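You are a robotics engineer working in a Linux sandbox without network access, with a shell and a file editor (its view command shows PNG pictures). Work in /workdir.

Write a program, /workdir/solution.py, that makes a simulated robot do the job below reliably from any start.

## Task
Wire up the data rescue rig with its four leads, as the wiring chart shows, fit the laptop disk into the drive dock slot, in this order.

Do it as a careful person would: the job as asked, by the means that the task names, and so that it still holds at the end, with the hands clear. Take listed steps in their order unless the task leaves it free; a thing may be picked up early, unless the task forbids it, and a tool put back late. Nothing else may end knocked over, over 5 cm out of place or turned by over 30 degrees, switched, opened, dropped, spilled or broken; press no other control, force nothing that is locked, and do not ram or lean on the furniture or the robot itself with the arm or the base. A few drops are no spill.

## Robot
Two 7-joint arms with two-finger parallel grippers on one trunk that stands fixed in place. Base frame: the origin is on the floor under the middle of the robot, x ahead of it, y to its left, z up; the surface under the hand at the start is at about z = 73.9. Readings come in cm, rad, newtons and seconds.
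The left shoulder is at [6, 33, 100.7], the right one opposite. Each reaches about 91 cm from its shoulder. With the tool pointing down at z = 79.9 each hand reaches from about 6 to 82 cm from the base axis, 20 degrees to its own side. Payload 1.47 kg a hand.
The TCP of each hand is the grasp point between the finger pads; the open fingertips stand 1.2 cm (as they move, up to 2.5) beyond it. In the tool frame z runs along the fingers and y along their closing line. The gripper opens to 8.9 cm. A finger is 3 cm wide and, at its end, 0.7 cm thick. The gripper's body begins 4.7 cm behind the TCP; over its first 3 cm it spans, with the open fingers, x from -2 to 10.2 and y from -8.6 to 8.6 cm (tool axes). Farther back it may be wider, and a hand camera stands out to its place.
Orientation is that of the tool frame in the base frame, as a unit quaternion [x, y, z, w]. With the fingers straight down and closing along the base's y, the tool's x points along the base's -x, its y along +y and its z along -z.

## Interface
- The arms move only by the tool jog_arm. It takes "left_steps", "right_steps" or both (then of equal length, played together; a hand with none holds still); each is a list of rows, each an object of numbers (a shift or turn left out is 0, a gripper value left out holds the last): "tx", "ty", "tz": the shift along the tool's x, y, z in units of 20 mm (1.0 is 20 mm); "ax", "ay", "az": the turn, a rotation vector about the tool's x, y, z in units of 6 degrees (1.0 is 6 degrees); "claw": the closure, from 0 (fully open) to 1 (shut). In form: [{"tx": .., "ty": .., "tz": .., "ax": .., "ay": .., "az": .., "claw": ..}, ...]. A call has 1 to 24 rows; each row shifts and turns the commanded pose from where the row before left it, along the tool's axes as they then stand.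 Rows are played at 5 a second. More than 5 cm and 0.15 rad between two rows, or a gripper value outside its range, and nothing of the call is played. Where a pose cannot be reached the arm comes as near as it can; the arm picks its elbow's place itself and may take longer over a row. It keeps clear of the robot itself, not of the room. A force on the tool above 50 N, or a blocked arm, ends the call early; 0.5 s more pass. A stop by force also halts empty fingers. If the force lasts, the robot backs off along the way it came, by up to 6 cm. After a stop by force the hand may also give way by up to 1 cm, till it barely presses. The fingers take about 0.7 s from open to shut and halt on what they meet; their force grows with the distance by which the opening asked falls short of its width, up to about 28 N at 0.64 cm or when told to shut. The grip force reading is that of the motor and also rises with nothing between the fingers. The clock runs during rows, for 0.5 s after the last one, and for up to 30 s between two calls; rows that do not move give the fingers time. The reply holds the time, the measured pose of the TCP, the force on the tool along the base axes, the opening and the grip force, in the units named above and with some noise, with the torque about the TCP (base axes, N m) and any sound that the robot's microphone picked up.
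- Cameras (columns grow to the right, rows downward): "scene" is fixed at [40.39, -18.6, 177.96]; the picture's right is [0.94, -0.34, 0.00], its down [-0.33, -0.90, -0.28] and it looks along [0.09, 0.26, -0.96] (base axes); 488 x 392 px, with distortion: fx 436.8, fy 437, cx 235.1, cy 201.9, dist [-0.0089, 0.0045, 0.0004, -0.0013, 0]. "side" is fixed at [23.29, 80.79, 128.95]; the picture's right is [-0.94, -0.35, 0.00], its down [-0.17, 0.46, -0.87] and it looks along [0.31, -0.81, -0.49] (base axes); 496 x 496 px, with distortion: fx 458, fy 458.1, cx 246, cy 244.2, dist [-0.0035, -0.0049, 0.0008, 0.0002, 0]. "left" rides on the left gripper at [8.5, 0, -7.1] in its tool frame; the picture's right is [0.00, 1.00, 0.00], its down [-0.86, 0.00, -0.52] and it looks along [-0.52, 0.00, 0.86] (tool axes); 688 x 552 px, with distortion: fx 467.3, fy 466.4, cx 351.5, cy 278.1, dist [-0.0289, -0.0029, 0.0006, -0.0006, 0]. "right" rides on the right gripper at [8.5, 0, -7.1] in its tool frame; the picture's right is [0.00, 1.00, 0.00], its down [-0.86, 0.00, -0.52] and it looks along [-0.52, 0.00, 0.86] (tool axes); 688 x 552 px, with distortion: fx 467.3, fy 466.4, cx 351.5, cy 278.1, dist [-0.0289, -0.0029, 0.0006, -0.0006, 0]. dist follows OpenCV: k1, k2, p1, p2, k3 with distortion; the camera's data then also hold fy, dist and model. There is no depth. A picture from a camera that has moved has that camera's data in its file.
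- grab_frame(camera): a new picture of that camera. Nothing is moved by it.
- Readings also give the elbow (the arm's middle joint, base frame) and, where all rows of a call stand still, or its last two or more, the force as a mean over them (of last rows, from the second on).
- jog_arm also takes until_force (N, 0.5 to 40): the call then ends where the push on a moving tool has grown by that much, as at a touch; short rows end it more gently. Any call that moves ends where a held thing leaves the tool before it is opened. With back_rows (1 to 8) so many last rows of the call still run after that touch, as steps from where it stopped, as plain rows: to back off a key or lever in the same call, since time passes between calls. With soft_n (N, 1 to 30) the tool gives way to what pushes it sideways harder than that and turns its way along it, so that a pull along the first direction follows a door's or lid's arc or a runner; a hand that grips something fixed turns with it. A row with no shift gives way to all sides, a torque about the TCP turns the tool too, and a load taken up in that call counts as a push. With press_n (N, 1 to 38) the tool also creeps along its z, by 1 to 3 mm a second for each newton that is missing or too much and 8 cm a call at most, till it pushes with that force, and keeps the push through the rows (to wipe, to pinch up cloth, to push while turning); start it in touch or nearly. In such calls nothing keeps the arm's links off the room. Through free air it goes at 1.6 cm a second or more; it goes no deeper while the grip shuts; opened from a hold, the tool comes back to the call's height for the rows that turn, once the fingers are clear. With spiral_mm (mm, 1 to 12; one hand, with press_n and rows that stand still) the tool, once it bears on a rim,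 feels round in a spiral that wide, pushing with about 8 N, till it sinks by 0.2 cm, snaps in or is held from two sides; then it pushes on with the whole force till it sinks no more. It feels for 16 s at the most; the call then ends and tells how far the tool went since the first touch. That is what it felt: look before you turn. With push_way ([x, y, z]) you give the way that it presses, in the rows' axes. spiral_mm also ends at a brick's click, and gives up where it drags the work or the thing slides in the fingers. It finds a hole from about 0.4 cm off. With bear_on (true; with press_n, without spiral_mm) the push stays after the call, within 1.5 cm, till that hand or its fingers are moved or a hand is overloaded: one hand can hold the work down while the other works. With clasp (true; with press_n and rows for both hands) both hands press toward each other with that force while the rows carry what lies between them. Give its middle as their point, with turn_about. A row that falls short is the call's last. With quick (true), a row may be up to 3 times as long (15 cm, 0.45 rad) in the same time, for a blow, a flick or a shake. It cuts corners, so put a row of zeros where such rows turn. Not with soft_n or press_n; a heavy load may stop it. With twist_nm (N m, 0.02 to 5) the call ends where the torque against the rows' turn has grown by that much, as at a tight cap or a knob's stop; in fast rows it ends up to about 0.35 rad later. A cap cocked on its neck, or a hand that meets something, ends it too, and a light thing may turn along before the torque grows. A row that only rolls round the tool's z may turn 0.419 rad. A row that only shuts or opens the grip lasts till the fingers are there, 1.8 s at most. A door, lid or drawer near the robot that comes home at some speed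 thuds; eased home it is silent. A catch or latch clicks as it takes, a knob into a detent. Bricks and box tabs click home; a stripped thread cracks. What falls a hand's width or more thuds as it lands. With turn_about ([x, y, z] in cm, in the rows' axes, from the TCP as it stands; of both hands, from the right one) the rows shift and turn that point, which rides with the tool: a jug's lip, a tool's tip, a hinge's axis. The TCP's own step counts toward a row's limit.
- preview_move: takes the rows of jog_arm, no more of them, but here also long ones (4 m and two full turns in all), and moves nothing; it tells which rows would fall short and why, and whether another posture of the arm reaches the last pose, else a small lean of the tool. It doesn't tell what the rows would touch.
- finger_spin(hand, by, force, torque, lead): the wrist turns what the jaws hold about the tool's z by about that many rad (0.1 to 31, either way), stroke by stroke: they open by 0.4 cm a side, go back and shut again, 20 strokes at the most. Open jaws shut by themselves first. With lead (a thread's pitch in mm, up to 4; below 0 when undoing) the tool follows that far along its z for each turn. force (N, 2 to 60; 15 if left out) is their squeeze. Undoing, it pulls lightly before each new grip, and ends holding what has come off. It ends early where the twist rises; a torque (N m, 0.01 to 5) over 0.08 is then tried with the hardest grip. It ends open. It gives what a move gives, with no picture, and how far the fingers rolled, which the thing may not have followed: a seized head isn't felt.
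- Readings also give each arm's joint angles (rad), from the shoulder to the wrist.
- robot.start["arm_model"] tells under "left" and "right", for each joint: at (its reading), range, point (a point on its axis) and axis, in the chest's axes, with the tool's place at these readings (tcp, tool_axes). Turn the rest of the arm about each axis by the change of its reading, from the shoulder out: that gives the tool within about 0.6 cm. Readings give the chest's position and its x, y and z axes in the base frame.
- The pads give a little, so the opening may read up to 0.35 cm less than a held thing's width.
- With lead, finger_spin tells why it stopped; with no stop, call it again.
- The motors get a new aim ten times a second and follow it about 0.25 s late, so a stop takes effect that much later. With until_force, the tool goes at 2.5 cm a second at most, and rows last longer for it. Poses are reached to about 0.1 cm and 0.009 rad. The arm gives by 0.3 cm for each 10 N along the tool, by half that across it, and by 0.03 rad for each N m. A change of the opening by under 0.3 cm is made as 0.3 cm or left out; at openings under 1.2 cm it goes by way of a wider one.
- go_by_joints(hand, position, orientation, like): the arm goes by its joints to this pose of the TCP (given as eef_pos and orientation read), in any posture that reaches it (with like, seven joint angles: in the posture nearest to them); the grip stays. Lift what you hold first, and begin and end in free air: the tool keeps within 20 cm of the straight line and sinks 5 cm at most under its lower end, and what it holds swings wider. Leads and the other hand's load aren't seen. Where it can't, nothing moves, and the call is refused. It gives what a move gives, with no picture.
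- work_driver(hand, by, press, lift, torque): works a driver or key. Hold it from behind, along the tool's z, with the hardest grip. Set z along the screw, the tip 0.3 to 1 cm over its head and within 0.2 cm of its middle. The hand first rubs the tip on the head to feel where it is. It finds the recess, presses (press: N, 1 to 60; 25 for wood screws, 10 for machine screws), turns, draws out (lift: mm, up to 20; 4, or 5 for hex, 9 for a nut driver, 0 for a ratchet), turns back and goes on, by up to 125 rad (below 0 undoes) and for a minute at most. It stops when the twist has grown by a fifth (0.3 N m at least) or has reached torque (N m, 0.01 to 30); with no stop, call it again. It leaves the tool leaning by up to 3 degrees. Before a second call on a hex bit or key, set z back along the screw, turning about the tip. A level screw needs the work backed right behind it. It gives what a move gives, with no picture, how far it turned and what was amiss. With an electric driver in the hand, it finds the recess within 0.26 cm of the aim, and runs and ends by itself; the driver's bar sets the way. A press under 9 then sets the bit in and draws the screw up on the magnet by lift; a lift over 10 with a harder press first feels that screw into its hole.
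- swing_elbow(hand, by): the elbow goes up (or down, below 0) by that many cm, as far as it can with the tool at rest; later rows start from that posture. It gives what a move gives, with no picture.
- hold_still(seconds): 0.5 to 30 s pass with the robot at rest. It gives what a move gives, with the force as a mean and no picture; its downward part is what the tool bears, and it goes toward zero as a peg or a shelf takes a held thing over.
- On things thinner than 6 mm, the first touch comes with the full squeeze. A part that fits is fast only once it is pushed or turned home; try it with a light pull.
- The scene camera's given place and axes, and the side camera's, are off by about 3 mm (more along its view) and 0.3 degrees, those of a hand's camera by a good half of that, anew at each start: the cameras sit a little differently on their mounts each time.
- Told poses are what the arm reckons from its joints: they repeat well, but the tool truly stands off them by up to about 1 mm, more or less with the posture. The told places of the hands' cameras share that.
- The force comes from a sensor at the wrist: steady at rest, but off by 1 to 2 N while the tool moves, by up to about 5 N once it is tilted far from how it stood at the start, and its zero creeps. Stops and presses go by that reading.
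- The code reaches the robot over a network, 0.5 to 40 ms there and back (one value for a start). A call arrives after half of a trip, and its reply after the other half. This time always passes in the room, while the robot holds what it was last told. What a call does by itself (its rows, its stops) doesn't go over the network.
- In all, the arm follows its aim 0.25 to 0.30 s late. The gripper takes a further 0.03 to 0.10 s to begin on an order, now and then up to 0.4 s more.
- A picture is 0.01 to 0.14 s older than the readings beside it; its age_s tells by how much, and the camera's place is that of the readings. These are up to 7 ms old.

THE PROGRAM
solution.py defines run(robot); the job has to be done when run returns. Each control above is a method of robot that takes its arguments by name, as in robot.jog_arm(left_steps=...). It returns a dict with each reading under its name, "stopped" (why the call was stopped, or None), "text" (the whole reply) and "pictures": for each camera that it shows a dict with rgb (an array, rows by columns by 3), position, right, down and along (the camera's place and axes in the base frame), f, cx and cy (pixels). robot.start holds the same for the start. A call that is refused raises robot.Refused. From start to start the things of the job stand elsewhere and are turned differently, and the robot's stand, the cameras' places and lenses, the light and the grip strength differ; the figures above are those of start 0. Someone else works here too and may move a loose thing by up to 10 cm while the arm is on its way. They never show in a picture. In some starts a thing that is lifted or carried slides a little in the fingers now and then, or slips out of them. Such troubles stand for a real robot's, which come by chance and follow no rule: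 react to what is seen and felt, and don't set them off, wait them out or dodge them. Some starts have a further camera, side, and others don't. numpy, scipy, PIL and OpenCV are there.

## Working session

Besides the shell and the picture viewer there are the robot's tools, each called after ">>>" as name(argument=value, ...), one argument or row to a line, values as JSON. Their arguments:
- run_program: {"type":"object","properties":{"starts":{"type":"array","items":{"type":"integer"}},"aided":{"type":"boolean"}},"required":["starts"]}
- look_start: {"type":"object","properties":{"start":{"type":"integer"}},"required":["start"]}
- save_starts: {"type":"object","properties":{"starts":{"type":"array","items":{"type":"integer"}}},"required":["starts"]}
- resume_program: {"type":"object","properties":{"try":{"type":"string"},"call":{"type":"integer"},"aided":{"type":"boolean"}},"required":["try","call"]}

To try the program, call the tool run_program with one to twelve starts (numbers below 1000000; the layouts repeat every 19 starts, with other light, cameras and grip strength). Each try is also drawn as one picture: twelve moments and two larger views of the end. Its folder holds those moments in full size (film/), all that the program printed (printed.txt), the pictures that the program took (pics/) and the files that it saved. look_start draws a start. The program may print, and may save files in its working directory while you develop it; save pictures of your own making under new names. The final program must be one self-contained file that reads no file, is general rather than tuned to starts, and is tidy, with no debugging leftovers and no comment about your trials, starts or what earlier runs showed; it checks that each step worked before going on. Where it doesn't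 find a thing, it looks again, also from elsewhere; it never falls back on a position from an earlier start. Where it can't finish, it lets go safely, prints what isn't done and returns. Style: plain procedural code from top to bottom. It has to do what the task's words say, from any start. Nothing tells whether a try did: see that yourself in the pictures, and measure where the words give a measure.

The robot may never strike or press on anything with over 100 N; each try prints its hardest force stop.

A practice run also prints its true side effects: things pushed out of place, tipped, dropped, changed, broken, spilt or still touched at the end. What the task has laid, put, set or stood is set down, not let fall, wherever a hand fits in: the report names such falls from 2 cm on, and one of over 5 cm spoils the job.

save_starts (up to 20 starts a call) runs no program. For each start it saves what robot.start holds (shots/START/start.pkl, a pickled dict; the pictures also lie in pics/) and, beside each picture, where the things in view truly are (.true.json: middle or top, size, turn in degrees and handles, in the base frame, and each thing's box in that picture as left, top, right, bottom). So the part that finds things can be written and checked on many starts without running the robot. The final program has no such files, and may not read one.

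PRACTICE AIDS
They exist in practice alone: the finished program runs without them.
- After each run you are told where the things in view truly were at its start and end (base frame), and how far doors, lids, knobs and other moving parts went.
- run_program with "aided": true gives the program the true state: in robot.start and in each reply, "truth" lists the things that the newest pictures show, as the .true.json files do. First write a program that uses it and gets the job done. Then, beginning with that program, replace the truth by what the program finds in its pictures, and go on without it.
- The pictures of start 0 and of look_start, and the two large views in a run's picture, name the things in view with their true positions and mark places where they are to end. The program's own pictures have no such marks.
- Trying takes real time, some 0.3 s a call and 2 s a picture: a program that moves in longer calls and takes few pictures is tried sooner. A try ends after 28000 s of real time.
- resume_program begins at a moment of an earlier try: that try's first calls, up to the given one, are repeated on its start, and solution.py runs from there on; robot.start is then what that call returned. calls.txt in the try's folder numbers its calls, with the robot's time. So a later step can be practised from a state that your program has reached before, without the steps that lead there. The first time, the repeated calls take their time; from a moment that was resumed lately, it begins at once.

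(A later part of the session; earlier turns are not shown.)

```bash
cd /workdir && cat src/p2_find.py src/p4_survey.py src/p7_disk.py
```

```text
# ----------------------------------------------------------------------------------------
# Finding things by their colour
# ----------------------------------------------------------------------------------------

MAP_STEP = 0.1


def colour_layer(view, colour):
    """How strongly each pixel has a lead's colour: about 0.6 on the lead and 0 on the table."""
    smooth = blur(view.rgb, 0.9)
    red, green, blue = smooth.transpose(2, 0, 1)

    def lead(one, other):
        return (one - other) / (one + other + 0.04)

    if colour == "red":
        return lead(red, green) - np.abs(lead(green, blue)) / 2
    if colour == "yellow":
        return lead(np.minimum(red, green), blue)
    if colour == "blue":
        return np.minimum(lead(blue, red), 3 * lead(blue, green))
    light = smooth.max(2)
    coarse = cv2.resize(light, None, fx=1 / 8, fy=1 / 8, interpolation=cv2.INTER_AREA)
    plug_wide = 3.4 * view.lens[0, 0] / (view.pose[2, 3] - job.table + 3) / 8
    ground = blur(cv2.morphologyEx(coarse, cv2.MORPH_CLOSE, disc(plug_wide + 2)), 1.5)
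    tint = np.maximum(lead(light, smooth.min(2)) - 0.15, 0)
    return (1 - light / cv2.resize(ground, light.shape[::-1]).clip(0.3) - 2 * tint).clip(-0.1)


def lead_mask(view, colour):
    """The pixels of a lead. Of the black one only those at a sharp edge, which shadows lack."""
    mask = colour_layer(view, colour) > 0.4
    if colour == "black":
        smooth = blur(view.rgb, 0.9)
        mask &= smooth.max(2) < 0.5 * cv2.dilate(smooth.min(2), disc(11))
    return mask


def table_map(view, layer, middle, height, half):
    """A layer as it would lie at that height, within half of a place; rows run along y."""
    size = 2 * round(half / MAP_STEP) + 1
    return flatten(view, layer, np.r_[middle[:2] - half, height], (MAP_STEP, 0, 0),
                   (0, MAP_STEP, 0), (size, size))


def view_middle(view, height):
    """Where a view's axis comes down to that height."""
    along = view.pose[:3, 2]
    return place_of(view.pose) + along * (height - view.pose[2, 3]) / min(along[2], -0.3)


def patch_of(view, mask, height, least_width):
    """The middle of the largest patch of a mask that is at least so wide, or None."""
    middle, half = view_middle(view, height), 45
    flat = table_map(view, mask.astype(np.uint8) * view.open, middle, height, half)
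    flat = cv2.morphologyEx(flat, cv2.MORPH_OPEN, disc(least_width / MAP_STEP))
    count, _, stats, centres = cv2.connectedComponentsWithStats(flat)
    if count < 2:
        return None
    largest = 1 + stats[1:, cv2.CC_STAT_AREA].argmax()
    return np.r_[middle[:2] - half + centres[largest] * MAP_STEP, height]


@lru_cache(None)
def plug_shape(colour):
    """A plug's body and strain relief, and what blends in with them: its cable and a dark tip."""
    plug, rounding, inset = PLUGS[colour], 0.22, 0.245
    core = corners((inset - BODY_LENGTH, -inset), np.array([-1, 1]) * (plug.width / 2 - inset),
                   np.array([-1, 1]) * (plug.thick / 2 - inset))
    ball = np.array([way / np.linalg.norm(way) for way in corners(*[(-1, 0, 1)] * 3) if way.any()])
    body = (core[:, None] + rounding * ball).reshape(-1, 3)

    def rod(*rings):
        return np.array([(x, radius * np.cos(angle), radius * np.sin(angle))
                         for x, radius in rings for angle in np.arange(16) * np.pi / 8])

    relief = rod((-BODY_LENGTH, 0.38), (-BODY_LENGTH - RELIEF_LENGTH, 0.27))
    cable = rod((-BODY_LENGTH - RELIEF_LENGTH, 0.25), (-BODY_LENGTH - RELIEF_LENGTH - 1, 0.3))
    return [body, relief], [cable] + [corners(*plug_blocks(colour)[0])] * (colour == "black")


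def plug_blocks(colour):
    """Boxes round a plug's tip, its body and its strain relief."""
    plug = PLUGS[colour]
    return [(along, (-wide / 2, wide / 2), (-high / 2, high / 2)) for along, (wide, high) in (
        ((0, plug.tip), np.array(plug.rim) - 0.14), ((-BODY_LENGTH, 0), (plug.width, plug.thick)),
        ((-BODY_LENGTH - RELIEF_LENGTH - 0.5, -BODY_LENGTH), (0.6, 0.6)))]


@lru_cache(None)
def plug_stencils(colour, yaw):
    """Map weights for where a plug of that yaw shows its colour, and for where it does not."""
    across, along = np.mgrid[-42:43, -42:43] * MAP_STEP
    cosine, sine = np.cos(np.radians(yaw)), np.sin(np.radians(yaw))
    ahead = along * cosine + across * sine
    aside = np.abs(across * cosine - along * sine)
    end, half = BODY_LENGTH / 2, PLUGS[colour].width / 2
    outside = np.maximum(np.abs(ahead) - end, aside - half)
    body = outside < 0
    tail = (ahead < -end) & (ahead > -end - 2.4) & (aside < 0.22)
    flanks = (outside > 0.3) & (outside < 0.8) & (aside > 0.55) & (ahead < end)
    nose = (ahead > end + 1.2) & (ahead < end + 2.4) & (aside < 0.4)
    return (np.float32(0.7 * body / body.sum() + 0.3 * tail / tail.sum()),
            np.float32(0.85 * flanks / flanks.sum() + 0.15 * nose / nose.sum()))


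def plug_guesses(view, colour, layer, mask):
    """The likeliest poses of plugs that lie on the table, with their scores, best first."""
    height = job.table + PLUGS[colour].thick / 2
    middle, half = view_middle(view, height), min(36, view.pose[2, 3] - height)
    coloured, plain = (table_map(view, np.float32(part * mask), middle, height, half)
                       for part in (layer > 0.33, layer <= 0.33))
    yaws = range(-180, 180, 10)
    scores, best_yaw = np.zeros(coloured.shape, np.float32), np.zeros(coloured.shape)
    for yaw in yaws:
        inside, around = plug_stencils(colour, yaw)
        score = cv2.filter2D(coloured, -1, inside) ** 2 * cv2.filter2D(plain, -1, around)
        best_yaw[score > scores] = yaw
        scores = np.maximum(scores, score)
    guesses = []
    while len(guesses) < 5 and scores.max() > 0.3:
        _, score, _, (column, row) = cv2.minMaxLoc(scores)
        place = np.r_[middle[:2] - half + np.array([column, row]) * MAP_STEP, height]
        yaw = best_yaw[row, column]
        guesses.append((score, frame(place, yaw) @ frame((BODY_LENGTH / 2, 0, 0))))
        cv2.ellipse(scores, (column, row), (28, 11), yaw, 0, 360, 0, -1)
    return guesses


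def plug_middle(pose):
    return placed(pose, (-BODY_LENGTH / 2, 0, 0))


def cable_behind(sight, pose):
    """How strongly a lead's colour runs on from the back of a plug, short breaks aside."""
    view, layer, mask = sight
    fan = [[(-BODY_LENGTH - back, back * aside, 0) for aside in np.linspace(-0.25, 0.25, 7)]
           for back in np.arange(0.4, 2.9, 0.2)]
    pixels = project(view, placed(pose, fan)).T[::-1]
    return np.percentile(map_coordinates(layer * mask, pixels, order=0).max(0), 30)


def plugs_in(view, colour, expected=()):
    """The loose plugs of one colour that a view shows, the surest first."""
    layer, mask = colour_layer(view, colour), table_mask(view)
    bright = [lead_mask(view, other) for other in CHART if other not in (colour, "black")]
    whole = view, layer, mask
    sight = view, layer, mask * (1 - cv2.dilate(np.uint8(np.any(bright, axis=0)), disc(9)))
    plugs = []
    for score, guess in plug_guesses(view, colour, layer, mask) + [(0.45, one) for one in expected]:
        pose = search_outline(sight, *plug_shape(colour), guess)
        turned = pose @ frame((-BODY_LENGTH, 0, 0), 180)
        if cable_behind(whole, turned) > cable_behind(whole, pose) + 0.15:
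            pose = turned
        pose, share = fit_outline(sight, *plug_shape(colour), pose, [0.5, 0.5, 0, 0, 0, 0.2],
                                  reaches=(5, 4, 3))
        sureness = score + share - 0.4 * (cable_behind(whole, pose) < 0.2)
        if share > 0.3 and sureness > 0.9:
            plugs.append(SimpleNamespace(colour=colour, pose=pose, sureness=sureness, sight=sight))
    return distinct(plugs)


def distinct(plugs):
    """The plugs, surest first, without those that lie on a surer one or on its strain relief."""
    kept = []
    for plug in sorted(plugs, key=lambda plug: -plug.sureness):
        seen_from = [placed(inverse(other.pose), plug_middle(plug.pose)) for other in kept]
        if not any(-6 < x < 1 and abs(y) < 1.05 for x, y, _ in seen_from):
            kept.append(plug)
    return kept


def front_mask(view):
    """Where a view shows the bench in front of the devices or beside their row."""
    mask = np.ones_like(view.open)
    rows, columns = np.ogrid[:mask.shape[0], :mask.shape[1]]
    rays = (inverse(job.rig) @ view.pose)[:3, :3] @ inverse(view.lens)
    ahead, aside, up = (ray[0] * columns + ray[1] * rows + ray[2] for ray in rays)
    x, y, z = on_rig(place_of(view.pose))
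    run = z / np.maximum(-up, 0.05)
    mask[x + run * ahead > np.where(y + run * aside > 22, 20, 4)] = 0
    return mask * view.open


def table_mask(view):
    """Where a view can show loose leads: not on the rig, the disk or the fitted plugs."""
    mask = front_mask(view)
    for pose, block in solid_things():
        blank_out(view, mask, placed(pose, corners(*block)), rim=2)
    return mask


def socket_pose(socket):
    """The pose of a plug that is fully home in a socket (device, label)."""
    name, label = socket
    return job.devices[name] @ frame((0, -DEVICES[name].sockets[label][0], SOCKET_HEIGHT))


def solid_things():
    """Boxes (pose and ranges) round the devices, the fitted plugs and the disk in its stand."""
    boxes = []
    for name, pose in job.devices.items():
        deep, wide, high = DEVICES[name].case
        boxes.append((pose, ((0, deep), (-wide / 2, wide / 2), (0, high))))
        if name == "SMALL MONITOR":
            boxes.append((pose, SCREEN))
    for socket, colour in job.fitted.items():
        boxes += [(socket_pose(socket), block) for block in plug_blocks(colour)]
    if job.stand is not None:
        boxes += [(job.stand, block) for block in STAND]
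    if job.disk is not None:
        boxes.append((job.disk, DISK_BOX))
    return boxes


# ----------------------------------------------------------------------------------------
# Surveying the bench
# ----------------------------------------------------------------------------------------

def calibrate_camera(hand):
    """Find how a hand's camera sits on its mount, from the fingers against the bare table."""
    best = 0.4
    for aside in (5, -hand.side * 15, -hand.side * 28):
        target = np.r_[hand.points[0, :2] + (26, aside), job.table]
        yaw = np.degrees(np.arctan2(aside, 30)) - 25 * hand.side * roll_sign(hand)
        view = look_at(target, yaw, -25, 33, [hand])
        if view:
            mount, share = camera_mount(view, view.tool, opening_of(hand))
            print("mount", hand.name, place_of(hand.mount @ mount), round(share, 2))  #D
            if share > best:
                hand.mount, best = hand.mount @ mount, share
        if best > 0.7:
            return


def wide_views(first):
    """The given views, then new ones from above all along the bench."""
    yield from first
    for ahead, aside in ((55, 30), (55, 0), (42, 45), (42, 15), (68, 15), (55, -25)):
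        view = look_at(np.array([ahead, aside, job.table]), 0, -5, 40)
        if view:
            yield view


def look_at_front(pose):
    return look_at(placed(pose, (0, 0, 4)), yaw_of(pose), 20, 29)


def locate_device(name, guess):
    """Look at a device's front near a guessed pose and note where it is; tell if it was there."""
    view = look_at_front(guess)
    if not view:
        return False
    guesses = [guess @ frame((depth, 0, 0), yaw) for depth in np.arange(-4.5, 5, 1.5)
               for yaw in (-12, -6, 0, 6, 12)]
    pose = search_print(view, device_print(name), guesses, 6.0)[1]
    pose, score = fit_print(view, device_print(name), pose, [2, 2, 2, 0, 0, 0.2])
    print(name, place_of(pose), round(yaw_of(pose), 1), round(score, 2))  #D
    if score > 0.55:
        job.devices[name] = pose
    return score > 0.55


def find_rig(start_views):
    """Find the blue dock, then the other devices along its row, and the table's height."""
    for view in wide_views(start_views):
        top = patch_of(view, colour_layer(view, "blue") > 0.22, job.table + 6, 3.2)
        if top is not None and locate_device("DRIVE DOCK", frame(top - (1, 0, 6))):
            break
    else:
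        raise Trouble("the drive dock was not found")
    job.rig = job.devices["DRIVE DOCK"]
    job.table = job.rig[2, 3]
    for name, device in DEVICES.items():
        guesses = (job.rig @ frame((0, aside - device.right, 0)) for aside in (0, 10, -10, 20, -20))
        if name not in job.devices and not any(locate_device(name, guess) for guess in guesses):
            raise Trouble("the %s was not found" % name.lower())
    job.table = np.median([pose[2, 3] for pose in job.devices.values()])
    for pose in job.devices.values():
        pose[:3, 3] += (job.table - pose[2, 3]) * (UP - pose[:3, 0])
    places = np.array([place_of(pose) for pose in job.devices.values()])
    slope = np.polyfit(places[:, 1], places[:, 0], 1)[0]
    job.rig = frame(place_of(job.rig), -np.degrees(np.arctan(slope)))


def stand_in(view):
    """Where a view shows the dull red drive stand, or None."""
    layer = colour_layer(view, "red")
    near_lead = cv2.dilate(np.uint8(layer > 0.4), disc(9)) > 0
    return patch_of(view, (layer > 0.1) & ~near_lead & (front_mask(view) > 0), job.table + 2.4, 1.3)


def find_disk(first_views):
    """Find the disk in its stand by its label."""
    for view in wide_views(first_views):
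        stand = stand_in(view)
        for yaw in () if stand is None else (90, 30, 140, -40):
            close = look_at(stand + 4 * UP, yaw, 15, 27)
            if not close:
                continue
            guesses = [frame(stand - 1.7 * UP, yaw + turn) @ frame((depth, 0, 0))
                       for turn in range(-56, 57, 8) for depth in np.arange(-3, 4.6, 1.5)]
            pose = search_print(close, disk_print(), guesses, 4.0)[1]
            pose, score = fit_print(close, disk_print(), pose, [2, 2, 2, 0, 0, 0.3])
            print("disk", stand, place_of(pose), round(yaw_of(pose), 1), round(score, 2))  #D
            if score > 0.55:
                job.stand = job.disk = pose
                return
    raise Trouble("the disk was not found")


def on_rig(place):
    """A place in the rig's frame: x is 0 at the devices' fronts, y runs to the left."""
    return placed(inverse(job.rig), place)


def lane_of(socket):
    return on_rig(place_of(socket_pose(socket)))[1]


def open_sockets(colour):
    return [socket for socket in CHART[colour] if socket not in job.fitted]


def lead_views(colour):
    """The views taken since anything was last touched, then new ones round a lead's sockets."""
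    yield from list(job.views)
    middle = np.mean([lane_of(socket) for socket in CHART[colour]])
    for ahead, aside, yaw in ((-15, 0, 0), (-10, -9, 30), (-10, 9, -30), (-18, -22, 0),
                              (-18, 22, 0), (-26, 0, 60), (-26, 0, -60)):
        view = look_at(placed(job.rig, (ahead, middle + aside, 0)), yaw_of(job.rig) + yaw, -10, 34)
        if view:
            job.views.append(view)
            yield view


def find_plugs(colour):
    """The loose plugs of a lead, as far as they can be seen, from left to right."""
    found, wanted = [], len(open_sockets(colour))
    for view in lead_views(colour):
        found = distinct(found + plugs_in(view, colour))[:wanted]
        if len(found) == wanted and found[-1].sureness > 1.3:
            break
    print(" found", colour, [(on_rig(place_of(p.pose))[:2], round(yaw_of(p.pose)), round(float(p.sureness), 2)) for p in found])  #D
    for plug in found:
        plug.mates = [other for other in found if other is not plug]
    return sorted(found, key=lambda plug: -on_rig(placed(plug.pose, (-5, 0, 0)))[1])


# ----------------------------------------------------------------------------------------
# The disk
# ----------------------------------------------------------------------------------------

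def slot_pose():
    return job.devices["DRIVE DOCK"] @ frame(SLOT_FLOOR)


def held_disk(hand):
    """Note how the disk now sits in the fingers, which keep it square and central."""
    check_grip(hand)
    view, label = look(hand), frame((0, 0, 6))
    pose = view.tool @ hand.load.hold
    guesses = [pose @ label @ frame((depth, 0, 0), pitch=pitch) @ inverse(label)
               for depth in (0, -1, 1, 2) for pitch in (0, -12, 12)]
    seen = search_print(view, disk_print(), guesses, 3.0)[1]
    seen, score = fit_print(view, disk_print(), seen, [1, 0.3, 1, 0.05, 0.3, 0.05])
    print("  held disk", (difference(pose, seen) * [1, 1, 1, 57, 57, 57])[[0, 2, 4]], round(score, 2))  #D
    if score > 0.45:
        hand.load.hold = nudged(hand.load.hold, difference(pose, seen) * [1, 0, 1, 0, 1, 0])


def pick_disk():
    """Take the disk by its edges, with the camera on its label. Gives the hand."""
    grip = tool_pose((0, 0, DISK[2] - 1.6), 0, 20)
    arm = arm_for([job.disk @ grip, slot_pose() @ grip])
    if not arm:
        raise Trouble("no hand can get at the disk")
    _, hand, sign = arm
    rise(hand)
    set_opening(hand, FULL_OPENING)
    fly(hand, job.disk @ grip @ frame((0, 0, -7)), sign)
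    view = look(hand)
    pose = search_print(view, disk_print(), [job.disk], 2.0)[1]
    pose, score = fit_print(view, disk_print(), pose, [1, 1, 1, 0, 0, 0.2])
    print("  disk again", difference(job.disk, pose) * [1, 1, 1, 57, 57, 57], round(score, 2))  #D
    if score < 0.55:
        raise Trouble("the disk is no longer where it was")
    jog(hand, pose @ grip @ frame((0, 0, -4.5)), step=1.0)
    if jog(hand, pose @ grip, step=0.5, until_force=5):
        raise Trouble("the hand met something above the disk")
    set_opening(hand, 0)
    hand.load = SimpleNamespace(hold=inverse(grip), width=DISK[1] - 0.3)
    held_disk(hand)
    return hand


def seat_disk(hand, slot):
    """Carry the held disk over a slot, lower it to the floor and let go of it."""
    load = hand.load
    jog(hand, shifted(hand.aim, UP * (job.table + 9.7 - (hand.aim @ load.hold)[2, 3])), step=1.0)
    held_disk(hand)
    travel(hand, shifted(slot, UP * (job.table + 9.7 - slot[2, 3])) @ inverse(load.hold), stray=0.5)
    for ahead, aside in ((0, 0), (0, 0), (0.25, 0), (-0.25, 0), (0, 0.25), (0, -0.25)):
        held_disk(hand)
        home = slot @ frame((ahead, aside, 0)) @ inverse(load.hold)
        settle(hand, shifted(home, 4.0 * UP))
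        jog(hand, shifted(home, -0.6 * UP), step=0.25, until_force=5)
        check_grip(hand)
        jog(hand, shifted(hand.aim, -0.5 * UP), step=0.25)
        ease_off(hand)
        held_disk(hand)
        print("  disk down", placed(inverse(slot), place_of(tool_of(hand) @ load.hold)))  #D
        if (tool_of(hand) @ load.hold)[2, 3] < slot[2, 3] + 0.5:
            set_opening(hand, FULL_OPENING)
            let_go(hand)
            return
        jog(hand, shifted(hand.aim, UP * (slot[2, 3] + 4.5 - (hand.aim @ load.hold)[2, 3])), step=1.0)
    raise Trouble("the disk did not go into the slot")


def disk_is_docked():
    slot = slot_pose()
    view = look_at(placed(slot, (0, 0, 6)), yaw_of(slot), 20, 22)
    pose, score = fit_print(view, disk_print(), slot, [0, 0.3, 1, 0, 0, 0])
    print("  docked", difference(slot, pose)[:3], round(score, 2))  #D
    return score > 0.5 and distance(pose, slot) < 0.4


def dock_disk():
    """Fit the disk into the dock's slot, and see that it stands on the slot's floor."""
    for _ in range(6):
        try:
            seat_disk(pick_disk(), slot_pose())
        except Trouble as trouble:
            print("Note:", trouble)
        for hand in job.hands.values():
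            if hand.load and opening_of(hand) > hand.load.width:
                seat_disk(hand, job.stand)
            hand.load = None
        if disk_is_docked():
            job.docked = True
            return
        find_disk([])
    raise Trouble("too many attempts at the disk failed")


# ----------------------------------------------------------------------------------------
# The job
# ----------------------------------------------------------------------------------------

def run(robot):
    vars(job).update(robot=robot, reading=robot.start, table=74.0, devices={}, fitted={},
                     stand=None, disk=None, docked=False, views=[], shifts=Counter(),
                     balks=Counter(), misses=Counter(), failures=Counter())
    job.hands = {name: make_hand(name, robot.start) for name in ("right", "left")}
    try:
        for hand in job.hands.values():
            calibrate_camera(hand)
        start_views = [hand_view(job.hands[name], robot.start["pictures"][name])
                       for name in ("left", "right")]
        find_rig(start_views)
        find_disk(start_views[:1])
        wire_up()
        dock_disk()
    except (Trouble, robot.Refused) as trouble:
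        print("Stopped:", trouble)
    for hand in job.hands.values():
        try:
            if hand.load and opening_of(hand) >= EMPTY:
                put_down(hand)
            park(hand)
        except (Trouble, robot.Refused) as trouble:
            print("Note:", trouble)
    for colour in CHART:
        for socket in open_sockets(colour):
            print("Not done: the %s lead is not in %s" % (colour, " ".join(socket)))
    if not job.docked:
        print("Not done: the disk is not in the dock")
```

```bash
cd /workdir && cat pr.sh pv.py debug.py build.py; ls runs | tail -20; ./pr.sh 013_start65 | tail -90
```

```text
#!/bin/bash
sed -E 's/np\.(float|int)(64|32)//g; s/array//g; s/ +/ /g; s/[()]//g' /workdir/runs/$1*/printed.txt
from rp import *
ims=[];lab=[]
for run,js in eval(sys.argv[1]):
    setup(run)
    for j in js: ims.append(pic(view(j),z=1)); lab.append(f'{run} {j}')
mont(ims,'v/a.png',int(sys.argv[2]) if len(sys.argv)>2 else 4,float(sys.argv[3]) if len(sys.argv)>3 else .65,labels=lab)


import pickle as _pickle, copy as _copy
_log, _look, _run = [], look, run
def look(hand):
    view = _look(hand)
    print("#%d" % len(_log), end="")
    _log.append(_copy.deepcopy(dict(hand=hand.name, mount=hand.mount, opening=opening_of(hand), load=hand.load and vars(hand.load),
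        reading={k: v for k, v in job.reading.items() if k.startswith(("left_", "right_"))}, arms={n: dict(parked=h.parked, aim=h.aim) for n, h in job.hands.items()},
        job={k: v for k, v in vars(job).items() if k in ("table", "devices", "fitted", "stand", "disk", "rig")})))
    return view
class _Spy:
    def __init__(self, robot): self._robot = robot
    def __getattr__(self, name):
        thing = getattr(self._robot, name)
        if name in ("start", "Refused"): return thing
        def call(**k):
            r = thing(**k)
            if r.get("stopped") and "until_force" not in k: print("  STOP", name, r["stopped"])
            for line in r["text"].splitlines():
                if line.startswith(("sound", "heard", "microphone")) and "snap" not in line: print("  SOUND", line)
            return r
        return call
def run(robot):
    np.set_printoptions(precision=2, suppress=True, linewidth=200, legacy="1.25")
    try:
        _run(_Spy(robot))
    finally:
        _pickle.dump(_log, open("log.pkl", "wb"))
        print("\n" * 1, "END", len(job.fitted), round(job.reading["clock"]), " " * 4000)
import glob,sys,re
s=''.join(open(f).read() for f in sorted(glob.glob('/workdir/src/p*.py')))
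open('/workdir/sol.py','w').write(s)
if 'final' in sys.argv: s=''.join(l for l in s.splitlines(True) if not l.rstrip().endswith('#D'))
for a in sys.argv[1:]:
    if a.endswith('.py'): s+=open(a).read()
if 'final' not in sys.argv: s+=open('/workdir/debug.py').read()
if 'lib' not in sys.argv: open('/workdir/solution.py','w').write(s.rstrip()+'\n')
012_start50
012_start51
012_start52
012_start53
012_start54
012_start55
012_start56
012_start57
013_start49
013_start56
013_start58
013_start59
013_start60
013_start61
013_start62
013_start63
013_start64
013_start65
013_start69
013_start72
0.84:-0 0.62:2 0.46:5 0.32:9 0.10:8 -0.11:10 snap [-9.8 1.4 1.3]
#43 found blue [[-10.92, -1.6 ], 50, 1.87]
 found red [[-5.64, 3.83], 37, 1.74, [ -3.72, -19.7 ], -34, 1.57]
360 MOVE blue 'DRIVE DOCK', 'DATA'
#44 again [-0.04 0.06 0.04] 1.85 free [-0.06 0.1 3.09] 0.97
#45 again [ 0.03 -0.03 -0.06] 1.84 free [ 0.01 0.01 -1.01] 0.94
#46 again [-0.02 0.01 0.16] 1.72 free [-0.01 0.11 0.51] 0.99
 grasp left -1 2.5, 10, 0, 0.7, 56, 6.3 True 13.2
#47 again [ 0.07 -0.02 -0.03] 1.55 free [ 0.04 -0. -1.3 ] 1.0
 gripped above 0.41 excess -0.02 27.6
#48 held [ 0.18 -0.05 -1.1 ] 0.81 [348.28 380.71]
#49 held [ 0.1 0.04 -1.94] 0.89 [348.53 381.23]
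 socket [0.04 0.03] 0.97
0.85:1 0.67:4 0.62:8 0.44:10 0.28:12 0.01:11 snap [-10.9 0. 0.5]
#50 found red [[-5.78, 3.84], 43, 1.91, [ -4.56, -19.33], -38, 1.56]
410 MOVE red 'POWER UNIT', '12 V OUT'
#51 again [0.06 0.05 0.24] 1.8 free [-0.05 0.06 0.45] 1.0
 grasp left -1 2.0, 0, 0, 1.5, 0, 0.4 True 1.4
#52 again [ 0. -0.01 0.05] 1.78 free [ 0.07 -0.02 -3.96] 1.0
 gripped above 0.07 excess 0.00 28.1
#53 held [ 0.06 0.04 -8.57] 0.94 [348.15 387.4 ]
#54 held [ 0.22 -0.16 -3.74] 0.98 [348.06 389.48]
 socket [-0.05 0.05] 0.98
0.92:0 0.71:2 0.61:8 0.39:10 0.33:13 -0.02:12 snap [-11.9 0.7 -0.2]
#55#56 found red [[-8.8, -8.2], -65, 1.66]
461 MOVE red 'DRIVE DOCK', '12 V IN'
#57 again [ 0.09 -0.12 -0.9 ] 1.63 free [ 0. 0.03 -2.69] 1.0
 grasp left 1 1.2, 0, 0, 0.7, 0, 0.9 False 9.3
#58 again [-0.04 0.03 0.21] 1.45 free [ 0.02 0.01 -2.23] 1.0
 gripped above 0.10 excess 0.00 27.8
#59 held [ 0.02 0.03 -1.72] 0.85 [347.84 365.87]
 pull [ 1.5 -4.5 0.2]
 stop None [52.77 18.12 89.12] [52.83 17.11 88.48] [ 10.1 -15.6 -15.4]
Note: the left arm was held up on its way
 STOP go_by_joints stopped left hand: the force on the tool passed its limit at 62 N the readings are from after the stop; the commanded pose is now the measured one
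 posture [ 2.03 0.81 -2.06 2.39 0.73 1.3 2.45] [ 1.66 0.8 -1.54 2.1 0.92 1.16 2.77]
 stop stopped left hand: the force on the tool passed its limit at 62 N the readings are from after the stop; the commanded pose is now the measured one [41.91 26.56 94.3 ] [51.5 16.91 88.41] [ 10.9 -12. -13.9]
Note: the left arm was held up on its way
 STOP go_by_joints stopped left hand: the force on the tool passed its limit at 63 N the readings are from after the stop; the commanded pose is now the measured one
 posture [ 2.08 0.82 -2.1 2.43 0.74 1.28 2.42] [ 1.73 0.8 -1.57 2.15 0.94 1.12 2.72]
 stop stopped left hand: the force on the tool passed its limit at 63 N the readings are from after the stop; the commanded pose is now the measured one [41.25 26.46 94.27] [50.88 16.4 88.44] [ 10.3 -9.6 -12.2]
Note: the left arm was held up on its way
 STOP go_by_joints stopped left hand: the force on the tool passed its limit at 69 N the readings are from after the stop; the commanded pose is now the measured one
 stop stopped left hand: the force on the tool passed its limit at 69 N the readings are from after the stop; the commanded pose is now the measured one [50.07 20.87 90.44] [50.73 16.68 88.38] [ 10.3 -8.9 -13.6]
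Note: the left arm was held up on its way
 STOP go_by_joints stopped left hand: the force on the tool passed its limit at 62 N the readings are from after the stop; the commanded pose is now the measured one
 posture [ 2.17 0.76 -2.15 2.45 0.68 1.23 2.44] [ 1.77 0.6 -1.54 2.21 0.81 0.97 2.73]
 stop stopped left hand: the force on the tool passed its limit at 62 N the readings are from after the stop; the commanded pose is now the measured one [40.86 26.34 94.25] [50.14 16.69 88.21] [ 10.4 -9.2 -10. ]
Note: the left arm was held up on its way
 SOUND heard: pop, pop
#60#61 found red [[-6.02, 3.87], -39, 1.84]
534 MOVE red 'DRIVE DOCK', '12 V IN'
#62 again [0.04 0.06 0.6 ] 1.84 free [-0.02 0.03 -0.73] 1.0
 grasp left 1 2.0, 10, 0, 1.5, 0, 2.9 True 3.3
#63 again [-0.01 -0.02 -0.16] 1.86 free [ 0.06 -0.01 -2.83] 1.0
 gripped above 0.13 excess 0.00 28.0
#64 held [ 0.03 0.04 -0.83] 0.95 [348.16 380.03]
#65 held [ 0.05 0.09 -1.92] 0.99 [348.39 381.2 ]
 socket [-0.03 0.03] 0.98
 SOUND heard: thud, thud
0.97:0 0.69:3 0.55:5 0.43:9 0.16:11 -0.09:11 snap [-11.3 0.1 0.8]
#66 0.94 0.18#67 0.05#68 0.33 0.28 0.87#69 0.16#70 0.25#71#72#73#74#75#76#77 found blue []
Note: no loose blue plug was found
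#78#79#80 posture [ 0.41 -0. -0.01 1.7 -0. 1.44 -2.2 ] [-0.55 0. 0.95 1.7 -0. 1.44 -2.19]
#81#82#83#84 found blue []
Note: no loose blue plug was found
#85#86#87 posture [ 0.41 -0. -0.01 1.7 -0. 1.44 -2.2 ] [-0.55 -0. 0.95 1.7 -0. 1.44 -2.2 ]
#88#89#90#91 found blue []
Note: no loose blue plug was found
#92#93#94 posture [ 0.41 -0. -0.01 1.7 -0. 1.44 -2.2 ] [-0.54 -0. 0.94 1.7 0. 1.44 -2.2 ]
#95#96#97#98 found blue []
Note: no loose blue plug was found
#99#100#101 posture [ 0.41 -0. -0.01 1.7 -0. 1.44 -2.2 ] [-0.59 -0. 0.99 1.7 -0. 1.44 -2.2 ]
#102#103#104#105 found blue []
Note: no loose blue plug was found
#106#107#108 posture [ 0.41 -0. -0.01 1.7 -0. 1.44 -2.2 ] [-0.62 0. 1.01 1.7 0. 1.44 -2.2 ]
#109#110#111#112 found blue []
Note: no loose blue plug was found
#113#114#115 posture [ 0.41 -0. -0.01 1.7 -0. 1.44 -2.2 ] [-0.61 0.01 1.01 1.7 -0. 1.44 -2.2 ]
#116#117#118#119 found blue []
Note: no loose blue plug was found
#120#121#122 posture [ 0.41 -0. -0.01 1.7 -0. 1.44 -2.2 ] [-0.46 -0. 0.86 1.7 -0. 1.44 -2.19]
#123#124#125#126 found blue []
Note: no loose blue plug was found
Stopped: too many attempts at the leads failed
Not done: the blue lead is not in DRIVE DOCK DATA
Not done: the blue lead is not in RESCUE COMPUTER SOURCE
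Not done: the disk is not in the dock

 END 6 1064 
```

```bash
cd /workdir && ./pr.sh 013_start65 | grep -nE "found|MOVE|grasp|Note" | head -60; python pv.py "(('013*65',(33,38,43,50,55,56,57,58,59)),)" 3 0.8
```

```text
9:#8 found black [[ -9.04, -50.42], -3, 1.96, [ -8.69, -40.42], -2, 1.89]
10: found yellow [[ -6.82, -36.72], -7, 1.79, [ -6.21, -31.73], -7, 1.75]
11:47 MOVE black 'SMALL MONITOR', 'VIDEO'
13: grasp right 1 2.0, 0, 0, 1.5, 0, 6.2 True 1.1
20:#13 found yellow [[ -6.84, -36.79], -7, 1.8, [ -6.22, -31.79], -7, 1.78]
21: found black [[ -8.58, -40.2 ], 9, 1.98]
22:97 MOVE black None
24: grasp right -1 2.0, 0, 0, 1.5, 0, 4.7 False 1.2
28:#17 found yellow [[ -6.26, -31.81], -7, 1.79, [ -6.87, -36.8 ], -7, 1.77]
29: found black [[ -8.13, -47.15], 0, 1.81]
30:132 MOVE yellow 'BACKUP SERVER', 'NETWORK'
32: grasp right -1 2.0, 0, 0, 1.5, 0, 3.1 True 0.7
39:#22 found yellow [[ -5.43, -30.9 ], 29, 1.88]
40: found black [[ -8.1 , -47.16], 0, 1.78]
41:#23 found blue [[-9.14, -6.51], 29, 1.86, [-11.63, -2.17], 29, 1.83]
42:183 MOVE yellow 'RESCUE COMPUTER', 'NETWORK'
44: grasp right -1 2.0, 10, 0, 1.5, 0, 2.2 True 2.2
51:#28 found black [[ -8.1, -47.2], -1, 1.95]
52:#29 found blue [[-9.16, -6.5 ], 29, 1.85, [-11.64, -2.16], 29, 1.82]
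53:235 MOVE black 'RESCUE COMPUTER', 'VIDEO'
55: grasp right -1 2.5, 0, 0, 1.5, 0, 4.1 True 0.8
62:#34 found blue [[-9.14, -6.52], 29, 1.87, [-11.62, -2.17], 29, 1.83]
63: found red [[-4.36, 4.72], -3, 1.85, [-4.61, -0.24], -3, 1.82]
64:285 MOVE red None
66: grasp left -1 2.0, 0, 0, 1.5, 1, 3.1 False 1.5
70:#38 found blue [[-9.01, -6.45], 29, 1.88, [-11.51, -2.1 ], 29, 1.79]
71: found red [[-5.6 , 3.85], 38, 1.76, [ -5.88, -18.52], -37, 1.74]
72:324 MOVE blue 'RESCUE COMPUTER', 'SOURCE'
74: grasp left -1 2.0, 0, 0, 1.5, 0, 5.8 True 0.0
81:#43 found blue [[-10.92, -1.6 ], 50, 1.87]
82: found red [[-5.64, 3.83], 37, 1.74, [ -3.72, -19.7 ], -34, 1.57]
83:360 MOVE blue 'DRIVE DOCK', 'DATA'
87: grasp left -1 2.5, 10, 0, 0.7, 56, 6.3 True 13.2
94:#50 found red [[-5.78, 3.84], 43, 1.91, [ -4.56, -19.33], -38, 1.56]
95:410 MOVE red 'POWER UNIT', '12 V OUT'
97: grasp left -1 2.0, 0, 0, 1.5, 0, 0.4 True 1.4
104:#55#56 found red [[-8.8, -8.2], -65, 1.66]
105:461 MOVE red 'DRIVE DOCK', '12 V IN'
107: grasp left 1 1.2, 0, 0, 0.7, 0, 0.9 False 9.3
113:Note: the left arm was held up on its way
117:Note: the left arm was held up on its way
121:Note: the left arm was held up on its way
124:Note: the left arm was held up on its way
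128:Note: the left arm was held up on its way
130:#60#61 found red [[-6.02, 3.87], -39, 1.84]
131:534 MOVE red 'DRIVE DOCK', '12 V IN'
133: grasp left 1 2.0, 10, 0, 1.5, 0, 2.9 True 3.3
141:#66 0.94 0.18#67 0.05#68 0.33 0.28 0.87#69 0.16#70 0.25#71#72#73#74#75#76#77 found blue []
142:Note: no loose blue plug was found
144:#81#82#83#84 found blue []
145:Note: no loose blue plug was found
147:#88#89#90#91 found blue []
148:Note: no loose blue plug was found
150:#95#96#97#98 found blue []
151:Note: no loose blue plug was found
153:#102#103#104#105 found blue []
154:Note: no loose blue plug was found
156:#109#110#111#112 found blue []
157:Note: no loose blue plug was found
159:#116#117#118#119 found blue []
```

View /workdir/v/a.png

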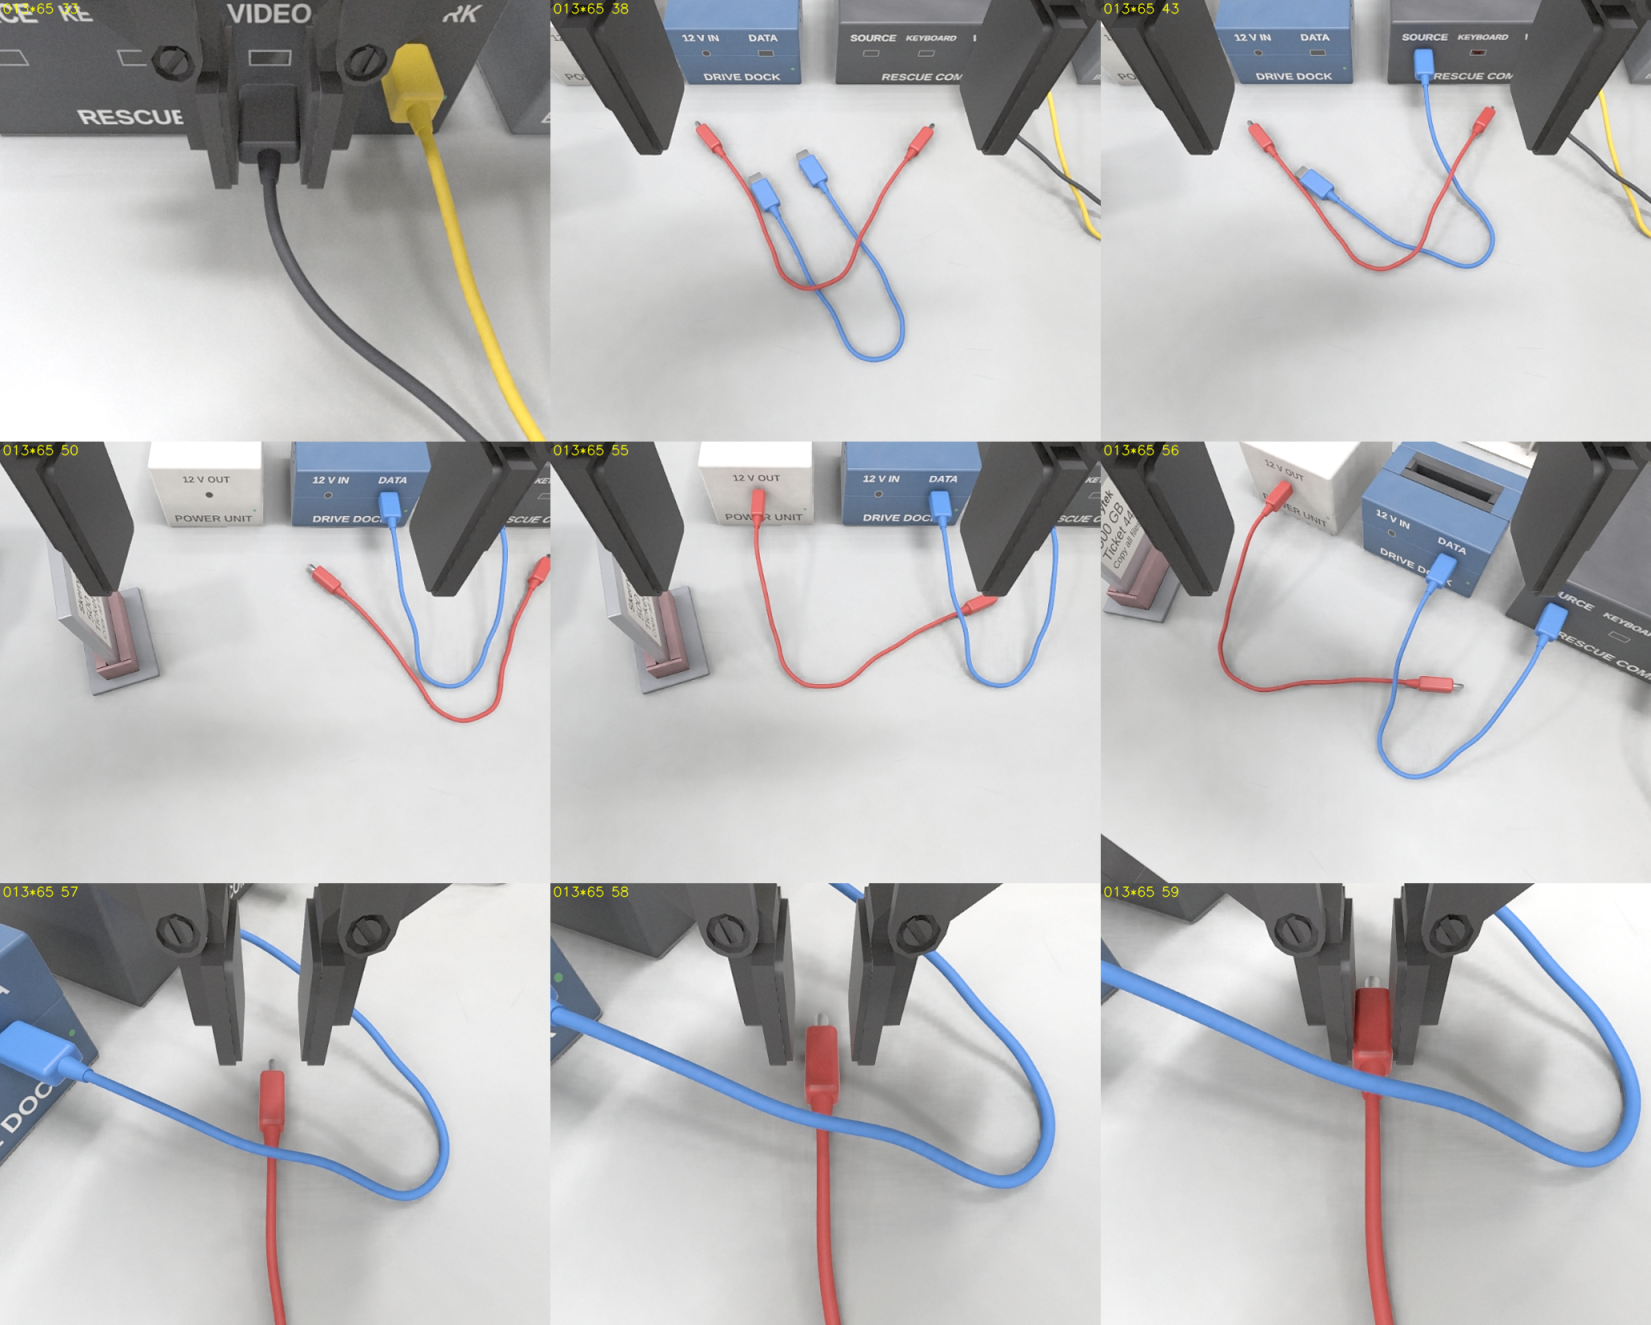

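```bash
cd /workdir && ./pr.sh 013_start49 | grep -E "found|MOVE|grasp|Note|SOUND" | head -42; cat rp.py; python pv.py "(('013*49',(8,13,17,22,23,24,27,28,29,33,34,39)),)" 4 0.65
```

```text
#8 found black [[ -7.03, -45.3 ], -27, 1.94, [-11.32, -54.36], -27, 1.9]
 found yellow [[-15.25, -21.15], -31, 1.87, [-17.32, -25.71], -27, 1.87]
58 MOVE black 'SMALL MONITOR', 'VIDEO'
 grasp right -1 2.0, 10, 0, 1.5, 0, 9.0 True 1.7
#13 found yellow [[-15.23, -21.19], -30, 1.89, [-17.3 , -25.74], -27, 1.83]
 found black [[ -6.83, -45.17], -18, 1.95]
100 MOVE yellow 'BACKUP SERVER', 'NETWORK'
 grasp right -1 2.5, 0, 0, 1.5, 0, 9.0 True 0.6
#18 found yellow [[ -9.83, -18.54], 50, 1.62]
 found black [[ -6.85, -45.13], -18, 1.96]
 found blue [[ -8.6 , -11.68], 60, 1.88, [-12.78, -9.4 ], 64, 1.42]
151 MOVE yellow 'RESCUE COMPUTER', 'NETWORK'
 grasp left -1 2.0, 10, 0, 1.5, 46, 5.8 True 13.2
#24 found black [[ -6.87, -45.13], -18, 1.97]
#25 found blue [[ -9.55, -13.4 ], 81, 1.92, [-13.71, -12.18], 78, 1.87]
224 MOVE black 'RESCUE COMPUTER', 'VIDEO'
 grasp right -1 2.5, 0, 0, 1.5, 0, 1.4 True 0.4
#30 found blue [[ -9.52, -13.44], 81, 1.93, [-13.7 , -12.22], 78, 1.87]
 found red [[-11.37, 4.87], 13, 1.78, [-10.19, 0. ], 12, 1.74]
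266 MOVE blue 'DRIVE DOCK', 'DATA'
 grasp left -1 2.0, 0, 0, 1.5, 0, 7.1 True 0.1
#35#36 found blue [[ -1.05, -20.64], 39, 1.32]
 found red [[-11.36, 4.74], 13, 1.78, [-10.21, -0.14], 12, 1.73]
315 MOVE red None
 grasp left -1 2.0, 0, 0, 1.5, 0, 4.3 False 0.1
#40#41 found blue [[ -0.9 , -20.63], 39, 1.34]
 found red [[-11.15, 4.74], 4, 1.76, [-8.32, 2.07], 14, 1.69]
344 MOVE blue 'RESCUE COMPUTER', 'SOURCE'
Note: no hand can get at a blue plug
#42#43 found blue [[ -0.87, -20.65], 39, 1.33]
 found red [[-11.09, 4.76], 4, 1.77, [-8.27, 2.09], 14, 1.68]
351 MOVE blue 'RESCUE COMPUTER', 'SOURCE'
Note: no hand can get at a blue plug
#44#45 found blue [[ -1.06, -20.62], 40, 1.36]
 found red [[-11.14, 4.8 ], 4, 1.76, [-8.32, 2.14], 14, 1.68]
357 MOVE blue 'RESCUE COMPUTER', 'SOURCE'
Note: no hand can get at a blue plug
#46#47 found blue [[ -1.02, -20.63], 39, 1.33]
 found red [[-11.17, 4.75], 4, 1.77, [-8.33, 2.09], 14, 1.68]
364 MOVE blue 'RESCUE COMPUTER', 'SOURCE'
Note: no hand can get at a blue plug
#48#49 found blue [[ -0.92, -20.63], 39, 1.32]
import sol,pickle,glob,re,dev,os,sys; from sol import *; from mont import mont
np.set_printoptions(precision=2,suppress=True,linewidth=170,legacy="1.25")
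def setup(run):
    global F,LOG
    D=glob.glob(f'runs/{run}')[0]; d=pickle.load(open('shots/0/start.pkl','rb'))
    vars(job).update(reading=d,fitted={},views=[],shifts=Counter(),devices={},stand=None,disk=None,table=74)
    job.hands={n:make_hand(n,d) for n in ('right','left')}
    LOG=pickle.load(open(D+'/log.pkl','rb'))
    F=[f for f in sorted(glob.glob(D+'/pics/*.png'),key=lambda f:int(f.split('/')[-1].split('_')[0])) if '/000_' not in f]
    return LOG
def view(i):
    e=LOG[i]; h=job.hands[e['hand']]; job.reading[h.name+'_grip_width']=e['opening']; h.mount=e['mount']; vars(job).update(e['job'])
    if 'reading' in e: job.reading.update(e['reading'])
    for n,a in e.get('arms',{}).items(): vars(job.hands[n]).update(a)
    h.load=e['load'] and SimpleNamespace(**e['load'])
    v=hand_view(h,dev.load(F[i])); v.hand=h; return v
def pic(v,layer=None,pose=None,colour=None,z=3,half=110,pts=None):
    a=(v.rgb.clip(0,1.2)/1.2)**.6 if layer is None else np.dstack([layer.clip(0,1)]*3)
    im=cv2.resize((a[:,:,::-1]*255).astype(np.uint8),None,fx=z,fy=z,interpolation=cv2.INTER_CUBIC)
    if colour:
        for p in project(v,placed(pose,outline(v,pose,*plug_shape(colour))[0])): cv2.circle(im,(int((p[0]+.5)*z),int((p[1]+.5)*z)),1,(0,255,0),-1)
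    if pts is not None:
        for p in project(v,pts): cv2.circle(im,(int((p[0]+.5)*z),int((p[1]+.5)*z)),1,(255,0,255),-1)
    if pose is not None:
        c=project(v,placed(pose,(-1.8,0,0)))*z; im=cv2.getRectSubPix(im,(int(1.3*half*z),2*half*z),tuple(map(float,c)))
    return im[::-1,::-1].copy()
if __name__=='__main__':
    setup(sys.argv[1]); I=eval(sys.argv[2])
    mont([pic(view(i),z=1) for i in I],'v/a.png',int(sys.argv[3]) if len(sys.argv)>3 else 3,float(sys.argv[4]) if len(sys.argv)>4 else .7,labels=[f"{i} call {F[i].split('/')[-1][:3]}" for i in I])
```

View /workdir/v/a.png

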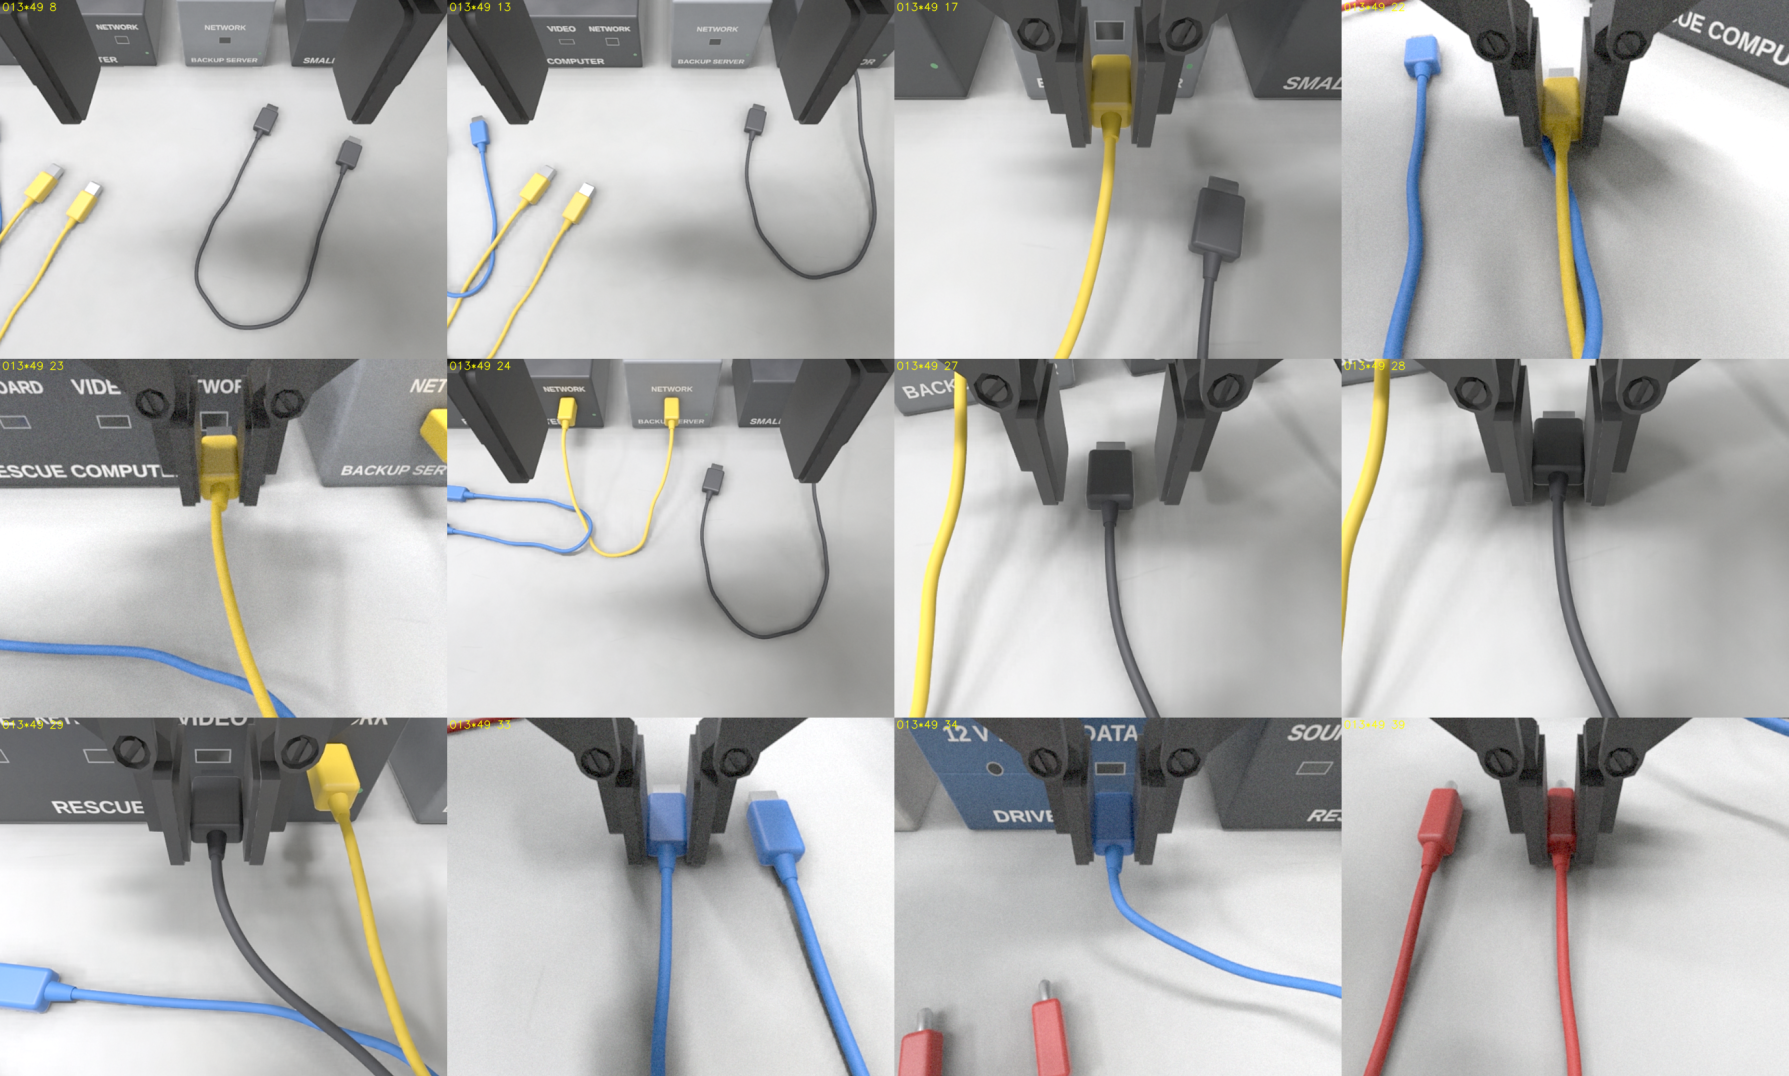

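```bash
cd /workdir && python pv.py "(('013*49',(18,25,30,35,36,41)),)" 3 0.8
```

```text
(no output)
```

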